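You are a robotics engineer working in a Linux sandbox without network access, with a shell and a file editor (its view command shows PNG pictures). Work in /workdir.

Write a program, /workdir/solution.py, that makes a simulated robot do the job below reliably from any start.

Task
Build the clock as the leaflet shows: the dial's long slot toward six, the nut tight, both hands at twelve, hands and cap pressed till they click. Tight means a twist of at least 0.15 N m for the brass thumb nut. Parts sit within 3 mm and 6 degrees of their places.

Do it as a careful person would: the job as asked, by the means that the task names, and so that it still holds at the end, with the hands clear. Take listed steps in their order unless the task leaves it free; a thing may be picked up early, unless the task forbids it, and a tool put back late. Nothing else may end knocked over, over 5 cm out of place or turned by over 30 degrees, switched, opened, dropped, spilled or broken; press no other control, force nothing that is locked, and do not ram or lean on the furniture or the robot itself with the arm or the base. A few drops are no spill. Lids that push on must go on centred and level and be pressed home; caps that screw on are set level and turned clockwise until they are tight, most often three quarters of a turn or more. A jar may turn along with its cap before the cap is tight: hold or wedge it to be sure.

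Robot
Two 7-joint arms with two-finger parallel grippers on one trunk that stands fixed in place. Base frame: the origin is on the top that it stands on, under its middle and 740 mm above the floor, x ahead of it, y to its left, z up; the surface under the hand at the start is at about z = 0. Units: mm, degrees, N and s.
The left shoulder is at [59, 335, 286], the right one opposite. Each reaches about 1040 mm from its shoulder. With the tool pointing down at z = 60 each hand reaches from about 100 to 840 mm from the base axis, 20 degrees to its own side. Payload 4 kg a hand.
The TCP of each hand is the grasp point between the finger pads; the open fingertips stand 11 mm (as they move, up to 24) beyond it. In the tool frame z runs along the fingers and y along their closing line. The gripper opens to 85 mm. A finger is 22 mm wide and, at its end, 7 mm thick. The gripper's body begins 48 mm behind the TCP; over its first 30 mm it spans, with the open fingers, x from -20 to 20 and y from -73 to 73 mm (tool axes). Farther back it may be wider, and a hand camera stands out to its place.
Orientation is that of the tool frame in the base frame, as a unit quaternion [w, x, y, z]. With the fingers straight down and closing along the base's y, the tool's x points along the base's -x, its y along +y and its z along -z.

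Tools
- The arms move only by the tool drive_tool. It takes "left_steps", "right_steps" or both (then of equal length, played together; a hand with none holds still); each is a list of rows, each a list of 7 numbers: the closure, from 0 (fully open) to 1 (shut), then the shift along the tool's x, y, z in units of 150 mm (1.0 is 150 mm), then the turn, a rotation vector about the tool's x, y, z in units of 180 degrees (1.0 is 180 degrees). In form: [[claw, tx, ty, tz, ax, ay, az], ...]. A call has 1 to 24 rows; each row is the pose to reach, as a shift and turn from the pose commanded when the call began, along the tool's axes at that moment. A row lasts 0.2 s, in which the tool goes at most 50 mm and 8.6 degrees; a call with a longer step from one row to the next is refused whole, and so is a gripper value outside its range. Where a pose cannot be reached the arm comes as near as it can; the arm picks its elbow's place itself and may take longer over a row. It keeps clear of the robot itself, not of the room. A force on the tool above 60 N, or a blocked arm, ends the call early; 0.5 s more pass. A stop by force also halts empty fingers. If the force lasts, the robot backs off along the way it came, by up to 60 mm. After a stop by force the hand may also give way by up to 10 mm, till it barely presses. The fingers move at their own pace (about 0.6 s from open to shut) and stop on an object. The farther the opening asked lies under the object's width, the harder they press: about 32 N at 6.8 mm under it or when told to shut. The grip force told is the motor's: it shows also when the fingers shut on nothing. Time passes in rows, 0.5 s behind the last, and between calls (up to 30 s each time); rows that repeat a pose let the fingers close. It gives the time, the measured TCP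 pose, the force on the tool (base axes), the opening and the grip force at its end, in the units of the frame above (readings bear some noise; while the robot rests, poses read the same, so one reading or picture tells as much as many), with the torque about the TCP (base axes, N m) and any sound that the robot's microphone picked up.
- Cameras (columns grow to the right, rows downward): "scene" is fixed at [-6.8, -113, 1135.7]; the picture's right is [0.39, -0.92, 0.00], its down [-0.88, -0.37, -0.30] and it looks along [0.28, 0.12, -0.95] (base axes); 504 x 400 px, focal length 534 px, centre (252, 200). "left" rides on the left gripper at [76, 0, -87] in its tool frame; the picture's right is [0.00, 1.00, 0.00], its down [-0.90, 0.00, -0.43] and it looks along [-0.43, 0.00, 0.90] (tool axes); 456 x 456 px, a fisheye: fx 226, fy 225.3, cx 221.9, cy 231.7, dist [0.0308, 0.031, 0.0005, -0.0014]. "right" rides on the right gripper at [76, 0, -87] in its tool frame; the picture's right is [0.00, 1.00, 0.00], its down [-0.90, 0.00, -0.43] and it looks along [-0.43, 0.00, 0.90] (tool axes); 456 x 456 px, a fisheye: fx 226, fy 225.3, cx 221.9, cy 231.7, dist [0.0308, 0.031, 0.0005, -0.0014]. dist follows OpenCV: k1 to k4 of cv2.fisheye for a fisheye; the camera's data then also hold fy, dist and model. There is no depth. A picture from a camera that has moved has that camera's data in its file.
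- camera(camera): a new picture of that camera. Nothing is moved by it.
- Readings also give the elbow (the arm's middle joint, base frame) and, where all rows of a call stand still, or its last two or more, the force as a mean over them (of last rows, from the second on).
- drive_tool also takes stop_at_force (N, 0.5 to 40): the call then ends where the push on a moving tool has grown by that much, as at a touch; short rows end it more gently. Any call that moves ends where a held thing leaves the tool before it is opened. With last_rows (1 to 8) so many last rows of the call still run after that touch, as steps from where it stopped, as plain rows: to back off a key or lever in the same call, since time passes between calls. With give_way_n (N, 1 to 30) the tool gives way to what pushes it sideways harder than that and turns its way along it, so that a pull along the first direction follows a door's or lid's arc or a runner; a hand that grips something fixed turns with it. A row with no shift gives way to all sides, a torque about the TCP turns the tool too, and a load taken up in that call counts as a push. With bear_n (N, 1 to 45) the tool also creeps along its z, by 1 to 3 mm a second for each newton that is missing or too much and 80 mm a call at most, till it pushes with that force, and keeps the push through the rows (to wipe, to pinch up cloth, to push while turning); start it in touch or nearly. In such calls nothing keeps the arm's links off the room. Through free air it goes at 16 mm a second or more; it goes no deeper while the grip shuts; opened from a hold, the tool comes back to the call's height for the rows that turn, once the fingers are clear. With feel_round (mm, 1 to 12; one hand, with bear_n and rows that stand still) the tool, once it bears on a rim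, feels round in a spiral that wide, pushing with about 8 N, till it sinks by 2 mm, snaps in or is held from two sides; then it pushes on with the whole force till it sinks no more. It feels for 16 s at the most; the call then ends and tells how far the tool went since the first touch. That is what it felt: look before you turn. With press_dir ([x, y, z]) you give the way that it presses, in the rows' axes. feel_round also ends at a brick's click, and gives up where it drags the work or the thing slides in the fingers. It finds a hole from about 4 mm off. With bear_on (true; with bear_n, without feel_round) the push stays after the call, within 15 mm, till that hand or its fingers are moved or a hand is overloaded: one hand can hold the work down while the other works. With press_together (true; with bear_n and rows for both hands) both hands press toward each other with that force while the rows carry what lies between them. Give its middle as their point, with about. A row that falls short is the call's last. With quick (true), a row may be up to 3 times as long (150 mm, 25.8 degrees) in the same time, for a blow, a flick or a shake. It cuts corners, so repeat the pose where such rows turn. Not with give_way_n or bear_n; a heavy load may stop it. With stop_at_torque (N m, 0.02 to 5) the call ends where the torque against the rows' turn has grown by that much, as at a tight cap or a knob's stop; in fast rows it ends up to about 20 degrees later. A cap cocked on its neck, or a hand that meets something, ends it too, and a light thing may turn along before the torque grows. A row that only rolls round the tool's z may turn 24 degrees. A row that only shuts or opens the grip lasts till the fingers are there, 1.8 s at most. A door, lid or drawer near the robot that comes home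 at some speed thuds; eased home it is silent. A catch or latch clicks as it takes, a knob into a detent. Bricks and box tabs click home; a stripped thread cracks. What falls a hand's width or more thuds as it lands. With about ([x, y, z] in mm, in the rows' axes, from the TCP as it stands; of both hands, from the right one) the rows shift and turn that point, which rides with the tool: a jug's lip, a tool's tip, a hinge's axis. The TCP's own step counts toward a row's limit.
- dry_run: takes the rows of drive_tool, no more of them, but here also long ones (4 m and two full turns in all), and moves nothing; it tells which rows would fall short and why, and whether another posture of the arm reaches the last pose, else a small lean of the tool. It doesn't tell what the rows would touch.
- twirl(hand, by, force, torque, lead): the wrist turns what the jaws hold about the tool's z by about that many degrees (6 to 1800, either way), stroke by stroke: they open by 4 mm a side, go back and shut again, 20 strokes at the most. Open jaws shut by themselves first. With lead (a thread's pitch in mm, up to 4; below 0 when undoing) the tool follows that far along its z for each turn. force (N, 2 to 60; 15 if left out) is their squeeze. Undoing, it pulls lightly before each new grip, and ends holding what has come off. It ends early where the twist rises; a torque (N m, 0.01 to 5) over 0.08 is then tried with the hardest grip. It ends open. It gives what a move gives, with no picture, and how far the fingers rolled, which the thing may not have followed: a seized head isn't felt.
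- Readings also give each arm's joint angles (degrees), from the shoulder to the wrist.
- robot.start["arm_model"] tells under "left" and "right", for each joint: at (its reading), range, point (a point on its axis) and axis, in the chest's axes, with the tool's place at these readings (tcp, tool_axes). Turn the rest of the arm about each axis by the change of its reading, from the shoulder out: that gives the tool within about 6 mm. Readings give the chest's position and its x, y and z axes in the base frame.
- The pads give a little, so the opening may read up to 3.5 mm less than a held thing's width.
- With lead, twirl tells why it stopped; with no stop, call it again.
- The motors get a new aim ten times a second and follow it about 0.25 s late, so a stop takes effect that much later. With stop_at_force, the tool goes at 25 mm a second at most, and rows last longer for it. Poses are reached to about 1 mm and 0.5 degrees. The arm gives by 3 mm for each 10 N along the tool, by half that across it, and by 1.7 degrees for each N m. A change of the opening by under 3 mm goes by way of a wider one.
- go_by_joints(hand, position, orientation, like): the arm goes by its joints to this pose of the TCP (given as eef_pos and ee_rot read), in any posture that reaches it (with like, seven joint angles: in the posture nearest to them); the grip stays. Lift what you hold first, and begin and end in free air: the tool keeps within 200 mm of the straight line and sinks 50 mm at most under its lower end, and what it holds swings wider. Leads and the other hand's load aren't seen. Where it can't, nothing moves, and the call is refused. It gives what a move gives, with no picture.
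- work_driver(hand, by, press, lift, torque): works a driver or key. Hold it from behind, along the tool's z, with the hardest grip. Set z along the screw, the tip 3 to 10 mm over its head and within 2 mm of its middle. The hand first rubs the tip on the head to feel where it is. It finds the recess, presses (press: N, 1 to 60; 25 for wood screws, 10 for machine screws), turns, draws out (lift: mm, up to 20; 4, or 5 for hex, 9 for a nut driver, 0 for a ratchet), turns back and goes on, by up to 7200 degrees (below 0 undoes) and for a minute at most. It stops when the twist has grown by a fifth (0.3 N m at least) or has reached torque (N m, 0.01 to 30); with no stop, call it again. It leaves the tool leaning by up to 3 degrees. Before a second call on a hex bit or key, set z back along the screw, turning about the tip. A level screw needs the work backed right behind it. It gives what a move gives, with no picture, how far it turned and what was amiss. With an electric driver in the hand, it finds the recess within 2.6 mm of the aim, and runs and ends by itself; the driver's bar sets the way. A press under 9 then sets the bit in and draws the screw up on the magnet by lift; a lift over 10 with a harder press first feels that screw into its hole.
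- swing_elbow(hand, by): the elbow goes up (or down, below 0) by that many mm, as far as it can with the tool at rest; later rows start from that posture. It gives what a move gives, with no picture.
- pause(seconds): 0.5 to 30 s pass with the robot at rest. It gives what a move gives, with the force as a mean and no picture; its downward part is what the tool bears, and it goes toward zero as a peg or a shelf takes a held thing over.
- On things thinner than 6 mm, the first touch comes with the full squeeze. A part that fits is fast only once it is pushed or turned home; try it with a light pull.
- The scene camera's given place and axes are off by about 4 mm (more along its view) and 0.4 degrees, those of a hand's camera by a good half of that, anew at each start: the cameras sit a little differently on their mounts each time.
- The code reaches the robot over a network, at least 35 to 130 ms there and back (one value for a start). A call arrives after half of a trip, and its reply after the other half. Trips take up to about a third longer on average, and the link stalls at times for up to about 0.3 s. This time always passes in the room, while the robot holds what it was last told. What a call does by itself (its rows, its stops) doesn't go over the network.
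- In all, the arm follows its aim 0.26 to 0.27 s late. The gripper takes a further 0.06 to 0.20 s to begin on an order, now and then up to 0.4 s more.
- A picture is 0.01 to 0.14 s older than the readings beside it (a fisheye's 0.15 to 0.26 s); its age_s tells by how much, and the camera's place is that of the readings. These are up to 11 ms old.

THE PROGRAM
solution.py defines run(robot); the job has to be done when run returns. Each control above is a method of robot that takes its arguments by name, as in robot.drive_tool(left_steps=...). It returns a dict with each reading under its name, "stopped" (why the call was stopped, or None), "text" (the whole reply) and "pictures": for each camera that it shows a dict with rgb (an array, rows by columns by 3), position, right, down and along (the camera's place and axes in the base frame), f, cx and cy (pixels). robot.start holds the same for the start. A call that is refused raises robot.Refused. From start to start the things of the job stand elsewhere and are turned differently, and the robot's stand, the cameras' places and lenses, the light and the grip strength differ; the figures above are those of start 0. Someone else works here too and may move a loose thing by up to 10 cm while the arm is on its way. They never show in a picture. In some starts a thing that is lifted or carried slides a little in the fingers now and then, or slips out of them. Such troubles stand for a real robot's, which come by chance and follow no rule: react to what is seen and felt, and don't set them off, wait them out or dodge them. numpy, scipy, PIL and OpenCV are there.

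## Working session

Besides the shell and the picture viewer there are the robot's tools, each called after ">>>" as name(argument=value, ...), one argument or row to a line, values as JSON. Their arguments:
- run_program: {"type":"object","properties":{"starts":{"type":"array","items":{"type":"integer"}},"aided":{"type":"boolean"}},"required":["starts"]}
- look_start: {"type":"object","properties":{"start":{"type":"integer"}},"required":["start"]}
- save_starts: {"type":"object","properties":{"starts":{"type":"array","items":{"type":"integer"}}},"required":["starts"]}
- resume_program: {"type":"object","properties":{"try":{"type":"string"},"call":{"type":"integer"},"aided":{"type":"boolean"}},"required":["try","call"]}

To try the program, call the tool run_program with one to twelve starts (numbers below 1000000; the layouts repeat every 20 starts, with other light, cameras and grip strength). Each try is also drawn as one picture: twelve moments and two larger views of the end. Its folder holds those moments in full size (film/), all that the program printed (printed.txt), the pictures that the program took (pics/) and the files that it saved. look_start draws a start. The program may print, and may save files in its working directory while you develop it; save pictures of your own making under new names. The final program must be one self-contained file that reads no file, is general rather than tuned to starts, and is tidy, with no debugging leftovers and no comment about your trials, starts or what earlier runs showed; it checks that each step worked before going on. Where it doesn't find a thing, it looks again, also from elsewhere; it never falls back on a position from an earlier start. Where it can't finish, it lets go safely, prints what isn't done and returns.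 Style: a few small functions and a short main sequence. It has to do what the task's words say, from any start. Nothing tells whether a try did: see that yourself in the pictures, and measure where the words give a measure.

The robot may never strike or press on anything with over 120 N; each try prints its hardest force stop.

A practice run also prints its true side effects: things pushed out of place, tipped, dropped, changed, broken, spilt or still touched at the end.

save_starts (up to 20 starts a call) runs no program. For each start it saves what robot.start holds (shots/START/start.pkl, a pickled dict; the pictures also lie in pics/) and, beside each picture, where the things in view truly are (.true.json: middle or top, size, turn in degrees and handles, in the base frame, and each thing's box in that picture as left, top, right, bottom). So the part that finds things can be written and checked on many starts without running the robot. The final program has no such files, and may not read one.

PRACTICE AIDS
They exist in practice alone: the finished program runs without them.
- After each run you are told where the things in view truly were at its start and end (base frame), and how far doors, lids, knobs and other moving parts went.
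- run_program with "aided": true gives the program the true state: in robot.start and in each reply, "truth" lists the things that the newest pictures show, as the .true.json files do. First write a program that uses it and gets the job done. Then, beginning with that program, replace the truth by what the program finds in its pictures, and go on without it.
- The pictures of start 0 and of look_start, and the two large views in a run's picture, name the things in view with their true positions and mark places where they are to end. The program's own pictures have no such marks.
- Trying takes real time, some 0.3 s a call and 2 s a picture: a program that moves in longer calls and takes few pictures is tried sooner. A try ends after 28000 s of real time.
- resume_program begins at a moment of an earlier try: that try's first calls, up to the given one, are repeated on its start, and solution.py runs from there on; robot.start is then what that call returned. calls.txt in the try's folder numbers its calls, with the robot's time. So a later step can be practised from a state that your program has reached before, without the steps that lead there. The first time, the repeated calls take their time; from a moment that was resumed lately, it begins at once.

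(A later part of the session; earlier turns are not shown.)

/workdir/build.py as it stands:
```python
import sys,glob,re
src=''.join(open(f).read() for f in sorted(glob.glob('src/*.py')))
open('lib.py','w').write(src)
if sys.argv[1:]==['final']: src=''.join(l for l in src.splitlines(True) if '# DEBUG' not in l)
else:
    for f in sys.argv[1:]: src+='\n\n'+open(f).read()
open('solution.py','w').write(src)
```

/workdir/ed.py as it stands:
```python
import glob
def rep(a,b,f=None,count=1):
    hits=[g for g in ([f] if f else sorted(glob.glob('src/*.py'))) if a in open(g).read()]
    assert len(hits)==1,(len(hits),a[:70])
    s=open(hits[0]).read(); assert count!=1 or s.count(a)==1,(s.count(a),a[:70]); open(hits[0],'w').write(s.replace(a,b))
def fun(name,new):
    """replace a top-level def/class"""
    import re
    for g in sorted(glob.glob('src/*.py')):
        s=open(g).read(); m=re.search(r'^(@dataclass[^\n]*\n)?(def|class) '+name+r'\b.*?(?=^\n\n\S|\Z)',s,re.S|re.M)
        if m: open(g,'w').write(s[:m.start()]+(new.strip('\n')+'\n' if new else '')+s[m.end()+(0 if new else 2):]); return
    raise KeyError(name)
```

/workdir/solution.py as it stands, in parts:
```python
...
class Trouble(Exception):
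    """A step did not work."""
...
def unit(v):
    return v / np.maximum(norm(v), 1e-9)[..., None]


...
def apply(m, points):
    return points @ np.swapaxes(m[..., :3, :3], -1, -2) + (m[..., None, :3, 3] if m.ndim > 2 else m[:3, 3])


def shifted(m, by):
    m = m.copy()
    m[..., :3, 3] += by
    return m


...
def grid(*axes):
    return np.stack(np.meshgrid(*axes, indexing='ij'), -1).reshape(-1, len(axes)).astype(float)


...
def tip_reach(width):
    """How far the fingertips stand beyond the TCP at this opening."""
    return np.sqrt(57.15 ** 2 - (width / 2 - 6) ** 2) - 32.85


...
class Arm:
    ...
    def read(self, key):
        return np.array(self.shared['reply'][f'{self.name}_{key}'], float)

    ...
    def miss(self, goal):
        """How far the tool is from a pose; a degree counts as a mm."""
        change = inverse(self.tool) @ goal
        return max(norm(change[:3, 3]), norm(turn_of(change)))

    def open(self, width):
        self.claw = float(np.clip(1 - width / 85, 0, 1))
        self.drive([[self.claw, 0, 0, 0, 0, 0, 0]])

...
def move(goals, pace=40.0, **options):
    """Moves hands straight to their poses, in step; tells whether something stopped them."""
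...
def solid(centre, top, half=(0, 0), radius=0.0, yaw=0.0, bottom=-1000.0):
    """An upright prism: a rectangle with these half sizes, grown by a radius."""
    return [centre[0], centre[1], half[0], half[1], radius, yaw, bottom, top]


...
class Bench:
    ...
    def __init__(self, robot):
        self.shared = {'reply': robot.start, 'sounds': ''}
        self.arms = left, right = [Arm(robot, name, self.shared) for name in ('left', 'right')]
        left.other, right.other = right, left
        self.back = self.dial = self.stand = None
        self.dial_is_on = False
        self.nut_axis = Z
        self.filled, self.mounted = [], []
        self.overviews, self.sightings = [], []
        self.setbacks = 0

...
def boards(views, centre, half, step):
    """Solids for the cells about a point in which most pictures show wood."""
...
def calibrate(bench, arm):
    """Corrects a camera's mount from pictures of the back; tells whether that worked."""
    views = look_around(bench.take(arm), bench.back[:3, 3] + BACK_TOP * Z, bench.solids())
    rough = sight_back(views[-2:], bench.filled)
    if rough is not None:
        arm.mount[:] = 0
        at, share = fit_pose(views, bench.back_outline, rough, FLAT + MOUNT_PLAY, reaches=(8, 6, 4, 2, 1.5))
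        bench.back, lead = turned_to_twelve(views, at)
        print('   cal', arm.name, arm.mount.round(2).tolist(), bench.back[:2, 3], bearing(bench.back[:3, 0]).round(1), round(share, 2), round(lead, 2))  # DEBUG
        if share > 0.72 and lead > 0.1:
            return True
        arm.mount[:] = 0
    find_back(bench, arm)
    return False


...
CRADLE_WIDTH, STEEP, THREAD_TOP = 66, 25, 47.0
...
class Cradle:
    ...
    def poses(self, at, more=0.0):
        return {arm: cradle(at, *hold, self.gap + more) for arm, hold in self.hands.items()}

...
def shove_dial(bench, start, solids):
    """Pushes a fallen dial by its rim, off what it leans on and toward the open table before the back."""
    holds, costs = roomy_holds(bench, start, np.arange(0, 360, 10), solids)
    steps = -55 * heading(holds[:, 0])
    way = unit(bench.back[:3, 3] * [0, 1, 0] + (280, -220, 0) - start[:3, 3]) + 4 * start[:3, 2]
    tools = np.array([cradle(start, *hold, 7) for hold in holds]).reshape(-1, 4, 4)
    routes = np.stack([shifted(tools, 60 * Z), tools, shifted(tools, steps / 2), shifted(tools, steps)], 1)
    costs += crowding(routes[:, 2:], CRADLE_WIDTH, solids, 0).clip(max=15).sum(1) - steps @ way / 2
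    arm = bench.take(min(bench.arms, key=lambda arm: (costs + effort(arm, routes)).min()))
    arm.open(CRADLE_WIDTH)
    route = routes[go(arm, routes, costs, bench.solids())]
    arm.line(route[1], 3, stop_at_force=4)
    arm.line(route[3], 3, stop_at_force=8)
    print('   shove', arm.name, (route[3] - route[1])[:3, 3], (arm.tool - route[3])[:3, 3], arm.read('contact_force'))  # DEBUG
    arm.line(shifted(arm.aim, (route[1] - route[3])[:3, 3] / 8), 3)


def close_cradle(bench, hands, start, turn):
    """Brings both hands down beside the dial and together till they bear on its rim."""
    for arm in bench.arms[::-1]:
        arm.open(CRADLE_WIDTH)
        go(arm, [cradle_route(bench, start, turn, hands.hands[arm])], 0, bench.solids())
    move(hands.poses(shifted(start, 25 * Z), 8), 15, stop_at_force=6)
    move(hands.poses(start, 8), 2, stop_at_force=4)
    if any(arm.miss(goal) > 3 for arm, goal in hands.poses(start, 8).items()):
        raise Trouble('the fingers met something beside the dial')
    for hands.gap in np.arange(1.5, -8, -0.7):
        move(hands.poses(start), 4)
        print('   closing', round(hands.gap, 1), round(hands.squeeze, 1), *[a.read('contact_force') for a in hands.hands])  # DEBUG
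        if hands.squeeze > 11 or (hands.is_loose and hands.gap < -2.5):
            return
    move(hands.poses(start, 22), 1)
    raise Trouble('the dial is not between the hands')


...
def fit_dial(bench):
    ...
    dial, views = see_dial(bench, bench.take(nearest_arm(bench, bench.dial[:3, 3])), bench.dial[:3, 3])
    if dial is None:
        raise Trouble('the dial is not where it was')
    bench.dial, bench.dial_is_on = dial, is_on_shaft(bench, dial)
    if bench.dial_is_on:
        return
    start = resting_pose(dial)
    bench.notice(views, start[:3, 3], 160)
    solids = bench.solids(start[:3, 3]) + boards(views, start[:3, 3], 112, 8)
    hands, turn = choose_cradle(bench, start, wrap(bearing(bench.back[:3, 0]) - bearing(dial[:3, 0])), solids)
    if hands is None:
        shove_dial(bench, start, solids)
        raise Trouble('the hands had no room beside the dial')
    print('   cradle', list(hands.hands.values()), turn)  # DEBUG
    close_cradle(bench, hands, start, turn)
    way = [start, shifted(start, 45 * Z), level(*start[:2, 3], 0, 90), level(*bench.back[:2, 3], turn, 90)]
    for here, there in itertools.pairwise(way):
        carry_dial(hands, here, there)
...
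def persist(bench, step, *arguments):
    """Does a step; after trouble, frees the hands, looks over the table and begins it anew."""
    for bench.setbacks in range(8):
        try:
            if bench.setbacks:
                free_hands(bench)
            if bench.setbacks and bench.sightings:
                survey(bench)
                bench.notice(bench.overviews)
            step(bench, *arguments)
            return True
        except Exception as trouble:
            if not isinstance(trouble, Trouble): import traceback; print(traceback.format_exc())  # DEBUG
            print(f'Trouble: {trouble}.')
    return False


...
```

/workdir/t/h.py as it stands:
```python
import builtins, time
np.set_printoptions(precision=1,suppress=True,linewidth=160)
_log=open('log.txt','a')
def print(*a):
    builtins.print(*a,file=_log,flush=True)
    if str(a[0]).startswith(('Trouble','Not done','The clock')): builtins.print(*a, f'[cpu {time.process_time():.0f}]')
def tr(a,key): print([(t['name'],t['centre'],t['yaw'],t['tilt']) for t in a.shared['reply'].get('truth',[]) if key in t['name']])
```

```bash
cd /workdir && cat src/d_see.py src/f_back.py; cat dd.py
```

```text
# ---------------------------------------------------------------- fitting outlines to pictures

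BRIGHT, RED, BLUE, LOCAL = (1 / 3, 1 / 3, 1 / 3), (1, 0, 0), (0, 0, 1), (0, 0, 0)


def plan_view(view, centre, half, step, slope=np.eye(4)):
    """Points of a square grid, their colours in the picture, and which of them it shows."""
    ticks = np.arange(-half, half + step / 2, step)
    points = centre + apply(slope, grid(ticks, ticks, [0])).reshape(len(ticks), len(ticks), 3)
    pixels = view.project(points)
    return points, sample(view.rgb, pixels).clip(0, 255), view.shows(pixels)


def find_edges(view, points, tangents, mix, reach):
    """Near these points of an outline, the pixels where a mix of colours rises most steeply outward.

    The mix LOCAL stands for the difference between the colours outside and inside.
    """
    pixels = view.project(points)
    normals = unit((view.project(points + 0.1 * tangents) - pixels)[:, ::-1] * [-1, 1])
    steps = np.arange(-reach - 1, reach + 1.1, 0.25)
    colours = sample(view.rgb, pixels[:, None] + steps[:, None] * normals[:, None])
    mix = np.where(mix.any(1)[:, None], mix, unit(colours[:, -4:].mean(1) - colours[:, :4].mean(1)))
    slope = ndimage.gaussian_filter1d(np.sum(colours * mix[:, None], -1), 2, order=1)[:, 4:-4]
    peak = slope.argmax(1)
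    inside = np.clip(peak, 1, slope.shape[1] - 2)
    a, b, c = (slope[np.arange(len(peak)), inside + k] for k in (-1, 0, 1))
    offset = steps[inside + 4] + 0.125 * (a - c) / np.minimum(a - 2 * b + c, -1e-6)
    shown = view.shows(pixels - 2 * normals) & view.shows(pixels + 2 * normals)
    return pixels + offset[:, None] * normals, normals, shown & (peak == inside) & (b > 0.6), shown


def fit_pose(views, outline, start, spread, frame=None, reaches=(4, 3, 2, 1.5)):
    """Moves a thing until outline(view, pose), given in the thing's own frame, lies on the pictures' edges.

    `spread` tells how far it may shift and turn along the axes of `frame`; six more numbers let the
    camera's mount change too.  Returns the pose and the share of the outline in view that has an edge.
    """
    frame = start if frame is None else frame
    mount, values = views[0].mount.copy(), np.zeros(len(spread))
    stiffness = np.diag(1 / np.array(spread, float) ** 2)

    def place(trial):
        if len(trial) > 6:
            views[0].mount[:] = mount + trial[6:]
        return frame @ pose(trial[:3], trial[3:6]) @ inverse(frame) @ start

    for reach in reaches:
        now, found, shown = place(values), [], 0
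        for view in views:
            points, tangents, mix = outline(view, now)
            pixels, normals, good, seen = find_edges(view, apply(now, points), tangents @ now[:3, :3].T, mix, reach)
            found.append((view, points[good], pixels[good], normals[good]))
            shown += seen.sum()

        def misses(trial):
            at = place(trial)
            return np.concatenate([np.sum((v.project(apply(at, p)) - u) * n, -1) for v, p, u, n in found])

        for _ in range(4):
            miss = misses(values)
            slope = np.array([(misses(values + step) - miss) * 1e3 for step in np.eye(len(values)) / 1e3])
            weighted = slope / (1 + (4 * miss / reach) ** 2)
            values -= np.linalg.solve(weighted @ slope.T + stiffness, weighted @ miss + stiffness @ values)
    return place(values), np.sum(np.abs(misses(values)) < 0.8) / max(shown, 20)


def rings(centres, radius, mix, count):
    """The outline of level circles."""
    spokes = circle(1, 0, count)
    points = (np.reshape(centres, (-1, 1, 3)) + radius * spokes).reshape(-1, 3)
    return points, np.resize(np.cross(Z, spokes), points.shape), np.resize(mix, points.shape)


def joined(*outlines):
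    return [np.vstack(part) for part in zip(*outlines)]


def sight(eye, target):
    """Axes right, down and along of a straight look at a target."""
    along = unit(target - eye)
    right = unit(np.cross(along, [0.6, 0.8, 0.05]))
    return np.array([right, np.cross(along, right), along])


def silhouette(pieces, view, at, mix, spacing=1.0):
    """The outline of a body made of convex pieces, as this picture shows it at this pose."""
    eye = apply(inverse(at), view.origin)
    axes = sight(eye, pieces[0].mean(0))

    def flat(points):
        v = (points - eye) @ axes.T
        return (100 * v[:, :2] / v[:, 2:]).astype(np.float32)

    loops = [piece[cv2.convexHull(flat(piece), clockwise=True, returnPoints=False)[:, 0]] for piece in pieces]
    outlines = []
    for loop in loops:
        closed = np.vstack([loop, loop[:1]])
        way = np.append(0, np.cumsum(norm(np.diff(flat(closed), axis=0))))
        stops = np.arange(0, way[-1], spacing * 100 / norm(eye))
        points = np.stack([np.interp(stops, way, column) for column in closed.T], -1)
        tangents = unit(np.diff(closed, axis=0))[np.searchsorted(way, stops, 'right') - 1]
        free = np.array([all(cv2.pointPolygonTest(flat(other), tuple(map(float, p)), True) < -0.5
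                             for other in loops if other is not loop) for p in flat(points)])
        outlines.append((points[free], tangents[free], np.tile(mix, (free.sum(), 1))))
    return joined(*outlines)


# ---------------------------------------------------------------- the back and the dial

BACK_TOP, BACK_RADIUS, HUB_TOP = 22.0, 124.0, 34.0
SOCKET_RING, SOCKET_RADIUS, SOCKET_FLOOR = 100.0, 9.45, 15.7
SOCKETS = SOCKET_RING * heading(-30.0 * np.arange(12))
SEATED_BEAD = np.maximum(BEAD[0] + SOCKET_FLOOR * Z, (-99, -99, BACK_TOP))
FLAT = (10, 10, 0.01, 0.001, 0.001, 10)


def warmth(rgb):
    """About 0 for the table, 0.13 for pine, 0.27 for oak and 0.4 for brass."""
    r, _, b = shares(rgb)
    return r - b


def ring_mean(values, shown, step, inner, outer):
    """Around each cell, the mean of the shown values between two radii."""
    ticks = np.arange(-np.ceil(outer / step), np.ceil(outer / step) + 1) * step
    radius = np.hypot(*np.meshgrid(ticks, ticks))
    kernel = ((radius >= inner) & (radius <= outer)).astype(np.float32)
    total, count = (cv2.filter2D(v.astype(np.float32), -1, kernel / kernel.sum(), borderType=cv2.BORDER_CONSTANT)
                    for v in (values * shown, shown))
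    return total / np.maximum(count, 0.45)


def back_outline(view, at, filled=()):
    """The back's rim and sockets.  Its x axis points to twelve; `filled` lists the hours that have a bead."""
    empty = np.setdiff1d(np.arange(12), filled)
    beads = [silhouette([SEATED_BEAD + SOCKETS[hour]], view, at, NUMERALS[hour].mix, 5) for hour in filled]
    return joined(rings(BACK_TOP * Z, BACK_RADIUS, BLUE, 90),
                  rings(SOCKETS[empty] + BACK_TOP * Z, SOCKET_RADIUS, BRIGHT, 16), *beads)


def spot_back(view):
    """The rough pose of the oak back, up to a turn of whole hours; None if the picture lacks it."""
    points, rgb, shown = plan_view(view, view.origin * [1, 1, 0] + BACK_TOP * Z, 380, 2.5)
    oak = np.clip(warmth(rgb) / 0.22, 0, 1) * ~is_red(rgb)
    score = ring_mean(oak, shown, 2.5, 100, 122) - ring_mean(oak, shown, 2.5, 127, 140)
    score += np.minimum(score, 0.5) + ring_mean(oak, shown, 2.5, 80, 122) - 1
    centre = points[np.unravel_index(score.argmax(), score.shape)]
    if score.max() < 0.4:
        return None
    turns = np.arange(0, 360, 1.5)
    pixels = view.project(centre + SOCKET_RING * heading(turns)[:, None] + circle(5, 0, 6))
    colour = np.log(sample(view.rgb, pixels).clip(0) + 20).mean(1)
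    shown = view.shows(pixels).all(1)
    dark = norm(colour - np.percentile(colour[shown], [70, 50, 50], axis=0).diagonal())
    wave = np.sum((dark - dark[shown].mean()) * shown * np.exp(12j * np.radians(turns)))
    return level(*centre[:2], np.degrees(np.angle(wave)) / 12)


def turned_to_twelve(views, back):
    """The back's pose turned by whole hours so that its x axis points to the brass hanger."""
    patch = grid(np.arange(128, 148, 3), np.arange(-10, 11, 4), [1])
    options = [back @ level(0, 0, 30 * hour) for hour in range(12)]
    brass = np.zeros(12)
    for view in views:
        pixels = view.project(apply(np.array(options), patch))
        shown = view.shows(pixels) & (norm(view.hit(pixels, BACK_TOP)[..., :2] - back[:2, 3]) > BACK_RADIUS + 3)
        brass += np.sum(is_brass(sample(view.rgb, pixels).clip(0)) & shown, 1) / np.maximum(shown.sum(1), 10)
    order = np.argsort(brass)
    return options[order[-1]], (brass[order[-1]] - brass[order[-2]]) / len(views)


DIAL_RADIUS, DIAL_THICKNESS, DIAL_TOP = 75.0, 4.0, 38.0
DISC = lathed((DIAL_RADIUS, 0), (DIAL_RADIUS, DIAL_THICKNESS), count=120)


def oval(angle, middle, length, width):
    """The outline of a mark on the dial that lies along a spoke."""
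    spokes, at = circle(1, 0, 12), level(0, 0, angle, DIAL_THICKNESS)
    tangents = unit(np.cross(Z, spokes) * [length, width, 0]) @ at[:3, :3].T
    return apply(at, middle * X + spokes * [length, width, 0]), tangents, np.resize(RED, spokes.shape)


MARKS = [oval(180, 34.5, 9.2, 1.9)] + [oval(side * angle, *size) for side in (1, -1) for angle, *size in
                                       ((15.6, 47.2, 3, 3), (68, 48.5, 5.7, 1.7), (144, 46.3, 5.7, 1.7))]


def dial_outline(view, at):
    """The dial's rim and marks.  Its x axis points away from the long slot."""
    return joined(rings(DIAL_THICKNESS * Z, DIAL_RADIUS - 0.3, LOCAL, 90), *MARKS)


def is_teal(rgb):
    r, g, b = shares(rgb)
    return np.minimum(g, b) - r > 0.06


def dial_turn(views, at):
    """The dial's pose turned about its axis so that its marks lie on dark places."""
    options = at @ turned(range(360), [0], [0])
    points, tangents, _ = joined(*MARKS)
    outward = np.cross(tangents, Z)
    contrast = np.zeros(len(options))
    for view in views:
        inner, outer = (view.project(apply(options, points + step * outward)) for step in (-1.5, 3))
        rise = np.log(sample(view.rgb[..., 0], outer).clip(20) / sample(view.rgb[..., 0], inner).clip(20))
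        contrast += np.mean(rise.clip(-0.3, 0.3) * view.shows(inner) * view.shows(outer), 1)
    return options[contrast.argmax()]


def spot_dial(views, near, half, step, slopes=(np.eye(4),)):
    """The rough pose, up to a turn about its axis, at which the pictures best show the dial's teal border."""
    best, found = 0.6, None
    for z, slope in itertools.product(range(4, 60, 12), slopes):
        score = 0
        for view in views:
            points, rgb, shown = plan_view(view, near * [1, 1, 0] + z * Z, half, step, slope)
            teal = is_teal(rgb)
            score += np.maximum(sum(sign * ring_mean(teal, shown, step, *radii)
                                    for sign, *radii in ((1, 64, 74), (-1, 78, 90), (-1, 0, 55))), 0)
        if score.max() > best:
            middle = points[np.unravel_index(score.argmax(), score.shape)]
            best, found = score.max(), aimed(slope, middle, DIAL_THICKNESS * Z)
    print('   spot', None if found is None else (found[:3, 3], tilt_of(found).round()), round(best, 2))  # DEBUG
    return found


def measure_dial(views, near):
    """The pose of the dial, which may lean, from close pictures; None if they don't show it."""
    slopes = [np.eye(4)] + [pose(turn=tilt * way) for tilt in (12, 24) for way in circle(1, 0, 8)]
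    at = spot_dial(views, near, 150, 3, slopes)
    if at is None:
        return None
    rim = rings(DIAL_THICKNESS * Z, DIAL_RADIUS - 0.3, RED, 90)
    at, _ = fit_pose(views, lambda *_: rim, at, (10, 10, 10, 8, 8, 0.01), reaches=(8, 6, 4, 2))
    at, share = fit_pose(views, dial_outline, dial_turn(views, at), (5, 5, 5, 3, 3, 10))
    print('   dial', at[:3, 3], bearing(at[:3, 0]).round(1), tilt_of(at).round(1), round(share, 2))  # DEBUG
    if tilt_of(at) < 2.5:
        at, share = fit_pose(views, dial_outline, levelled(at, at[2, 3]), (5, 5, 5, 0.001, 0.001, 5))
    return at if share > 0.45 else None


def sight_back(views, filled):
    """Where one of these pictures shows the back best; None if none does."""
    fits = [fit_pose([view], lambda *at: back_outline(*at, filled), guess, (10, 10, 10, 1, 1, 10), reaches=(6, 4, 2, 1.5))
            for view in views for guess in [spot_back(view)] if guess is not None]
    at, share = max(fits, key=lambda fit: fit[1], default=(None, 0))
    return levelled(at) if share > 0.5 else None
import json,glob,numpy as np
from PIL import Image, ImageDraw
from lib import *
from mont import mont
np.set_printoptions(precision=2,suppress=True,linewidth=160)
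CAMF=np.eye(4); CAMF[:3,3]=CAMERA; CAMF[:3,:3]=np.array([[0,1,0],[-.9026,0,-.4305],[-.4305,0,.9026]]).T
def loadpic(f,mount=None,width=85):
    c=json.load(open(f[:-4]+'.json')); c['rgb']=np.array(Image.open(f).convert('RGB'))
    g=colour_gains({'rgb':np.array(Image.open(sorted(glob.glob(f.rsplit('/',1)[0]+'/00*_'+f.split('_')[-1]))[0]).convert('RGB'))})
    v=View(c,g,np.zeros(6) if mount is None else mount,None,width); v.tool=v.given@inverse(CAMF); v.file=f; return v
def run9(s):
    d=f'data/009_start{s}'; log=json.load(open(d+'/log.json')); fs=sorted(glob.glob(d+'/pics/*.png'))[3:]
    assert len(fs)==len(log)
    M={'left':np.zeros(6),'right':np.zeros(6)}; out=[]
    for f,l in zip(fs,log):
        v=loadpic(f,M[l[1]]); v.tag,v.arm,v.target,v.tool=l[0],l[1],np.array(l[3]),np.array(l[4]); v.width=85 if v.tag in('over','cal','dial') else 32; out.append(v)
    return out
def img(v): return Image.fromarray(np.clip(v.rgb if hasattr(v,'rgb') else v,0,255).astype(np.uint8))
def overlay(v,pts,scale=2,crop=None,col='red'):
    im=img(v); 
    if crop is None: crop=(0,0,im.width,im.height)
    im=im.crop(crop); im=im.resize((im.width*scale,im.height*scale),Image.BICUBIC); D=ImageDraw.Draw(im)
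    for p,c in (pts if isinstance(pts,list) else [(pts,col)]):
        for x,y in np.reshape(p,(-1,2)):
            x=(x+.5-crop[0])*scale;y=(y+.5-crop[1])*scale; D.point([x,y],fill=c); D.point([x+1,y],fill=c)
    return im
def around(v,p,half):
    u=v.project(np.array(p,float)).round().astype(int); return (u[0]-half,u[1]-half,u[0]+half,u[1]+half)
import pickle
class Fake:
    def __init__(s,n):
        s.start=pickle.load(open(f'shots/{n}/start.pkl','rb'))
        s.sh={'reply':s.start}; s.L=Arm(s,'left',s.sh); s.R=Arm(s,'right',s.sh)
def truth(n):
    out={}
    for f in glob.glob(f'shots/{n}/pics/*.true.json'):
        for t in [x for x in json.load(open(f)).values() if isinstance(x,list)][0]: out[(t['name'],tuple(t['centre']))]=t
    return list(out.values())
def tfind(T,key): return [t for t in T if key in t['name']][0]
def backof(T):
    t=tfind(T,'oak'); yaw=t['yaw']+90; return np.array([*t['centre'][:2],22])-12.5*heading(yaw),yaw
def calibrate(views,back): return fit_pose(views, back_outline, back, (*FLAT, 3, 3, 3, 0.25, 0.25, 0.1), reaches=(8, 6, 4, 2, 1.5))
def cal9(s):
    V=run9(s); out={}
    for arm in('left','right'):
        C=[v for v in V if v.arm==arm and v.tag=='cal']; B=[spot_back(v) for v in C]
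        C=[v for v,b in zip(C,B) if b is not None and norm(b[:2,3]-B[-1][:2,3])<15]
        b,q=calibrate(C,B[-1]); b,m=turned_to_twelve(C,b); out[arm]=(b,q,m)
    return V,out
KD=dict(orange=ORANGE,blue=BLUE_BEAD,green=GREEN,nut=NUT,cap=CAP,hour=HOUR,minute=MINUTE)
def showfit(v,k,at,half=26,scale=4,near=None):
    if at is None: return overlay(v,[],scale,around(v,near,half))
    return overlay(v,[(v.project(apply(at,k.outline(v,at)[0])),'cyan')],scale,around(v,apply(at,(k.points.max(0)+k.points.min(0))/2),half))
import re
def views_of(d,width=30):
    M={a:np.array(eval(m)) for a,m in re.findall(r'cal (\w+) (\[[^\]]*\])',open(d+'/log.txt').read())}
    V=[loadpic(f,M['left' if 'left' in f else 'right'],width) for f in sorted(glob.glob(d+'/pics/*.png'),key=lambda f:int(f.split('/')[-1].split('_')[0])) if 'scene' not in f]
    for v in V: v.n=int(v.file.split('/')[-1].split('_')[0])
    return V
def tri(obs):
    A=np.zeros((3,3));b=np.zeros(3)
    for v,u in obs:
        r=v.rays(np.array(u,float)); P=np.eye(3)-np.outer(r,r); A+=P; b+=P@v.origin
    return np.linalg.solve(A,b)
```

```bash
cd /workdir && cat > /tmp/e.py <<'EOF'
exec(open('ed.py').read())
rep("share > 0.72 and lead > 0.1","share > 0.65 and lead > 0.1")
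rep("self.overviews, self.sightings = [], []","self.overviews, self.sightings, self.bumps = [], [], []")
rep("""        raise Trouble('the fingers met something beside the dial')""",
"""        arm = next(arm for arm in bench.arms if arm.side > 0 or f'{arm.name} hand' in str(bench.shared['reply']['stopped']))
        raise Trouble('the fingers met something beside the dial')""") if 0 else None
rep("""    move(hands.poses(shifted(start, 25 * Z), 8), 15, stop_at_force=6)
    move(hands.poses(start, 8), 2, stop_at_force=4)
    if any(arm.miss(goal) > 3 for arm, goal in hands.poses(start, 8).items()):
        raise Trouble('the fingers met something beside the dial')
""","""    move(hands.poses(shifted(start, 25 * Z), 8), 15, stop_at_force=6)
    move(hands.poses(start, 8), 2, stop_at_force=4)
    if any(arm.miss(goal) > 3 for arm, goal in hands.poses(start, 8).items()):
        tips = grid([0], [-CRADLE_WIDTH / 2, CRADLE_WIDTH / 2], [tip_reach(CRADLE_WIDTH)])
        stopped = [arm for arm in bench.arms if f'{arm.name} hand' in str(bench.shared['reply']['stopped'])]
        bench.bumps += [solid(tip, tip[2] + 2, radius=10) for arm in stopped for tip in apply(arm.tool, tips)]
        raise Trouble('the fingers met something beside the dial')
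""")
rep("boards(views, start[:3, 3], 112, 8)\n","boards(views, start[:3, 3], 112, 8) + bench.bumps\n")
rep("way = unit(bench.back[:3, 3] * [0, 1, 0] + (280, -220, 0) - start[:3, 3]) + 4 * start[:3, 2]",
    "way = unit((bench.stand[0] + 15, bench.back[1, 3] - 205, 0) - start[:3, 3] * [1, 1, 0]) + 4 * start[:3, 2]")
rep("for bench.setbacks in range(8):","for bench.setbacks in range(10):")
EOF
python3 /tmp/e.py && python3 build.py t/h.py && python3 -c "import ast;ast.parse(open('solution.py').read())" && cat fin.sh lg.sh && rm -rf src_old_0520 && cp -r src src_old_0520 && df -h /workdir | tail -1
```

```text
#!/bin/bash
# closing facts of each try of a run, and a montage of the last pictures
for r in runs/$1_*; do echo "$(basename $r) $(grep -E 'on shaft (hour|minute|cap)|snap|pop|thud|crack' $r/log.txt | sed -E 's/ +/ /g; s/on shaft //; s/~ [a-z_]+ //; s/ None//; s/ hand//; s/ [0-9.]+ [0-9.]+$//' | tr -d '\n' | cut -c1-330)"; done
python3 - $1 <<'P'
import sys,glob
from PIL import Image,ImageDraw
rs=sorted(glob.glob(f'runs/{sys.argv[1]}_*')); W=Image.new('RGB',(4*330,330*((len(rs)+3)//4)))
for k,r in enumerate(rs):
    f=sorted(glob.glob(r+'/pics/*t.png'),key=lambda p:int(p.split('/')[-1].split('_')[0]))[-1]
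    im=Image.open(f).convert('RGB').crop((40,0,416,376)).resize((330,330),Image.LANCZOS); ImageDraw.Draw(im).text((3,3),r[5:],fill='yellow'); W.paste(im,(k%4*330,k//4*330))
W.save('v/fin.png')
P
#!/bin/bash
# compact log
grep -v -E '^   (back|squeeze|width|twirl|spot|held dial)|^    press|~ drive_tool None stopped in row' $1/log.txt | sed -E 's/np.float64//g; s/array//g; s/ +/ /g' | cut -c1-${2:-170}
/dev/vda        252G  7.3G   74G   9% /
```

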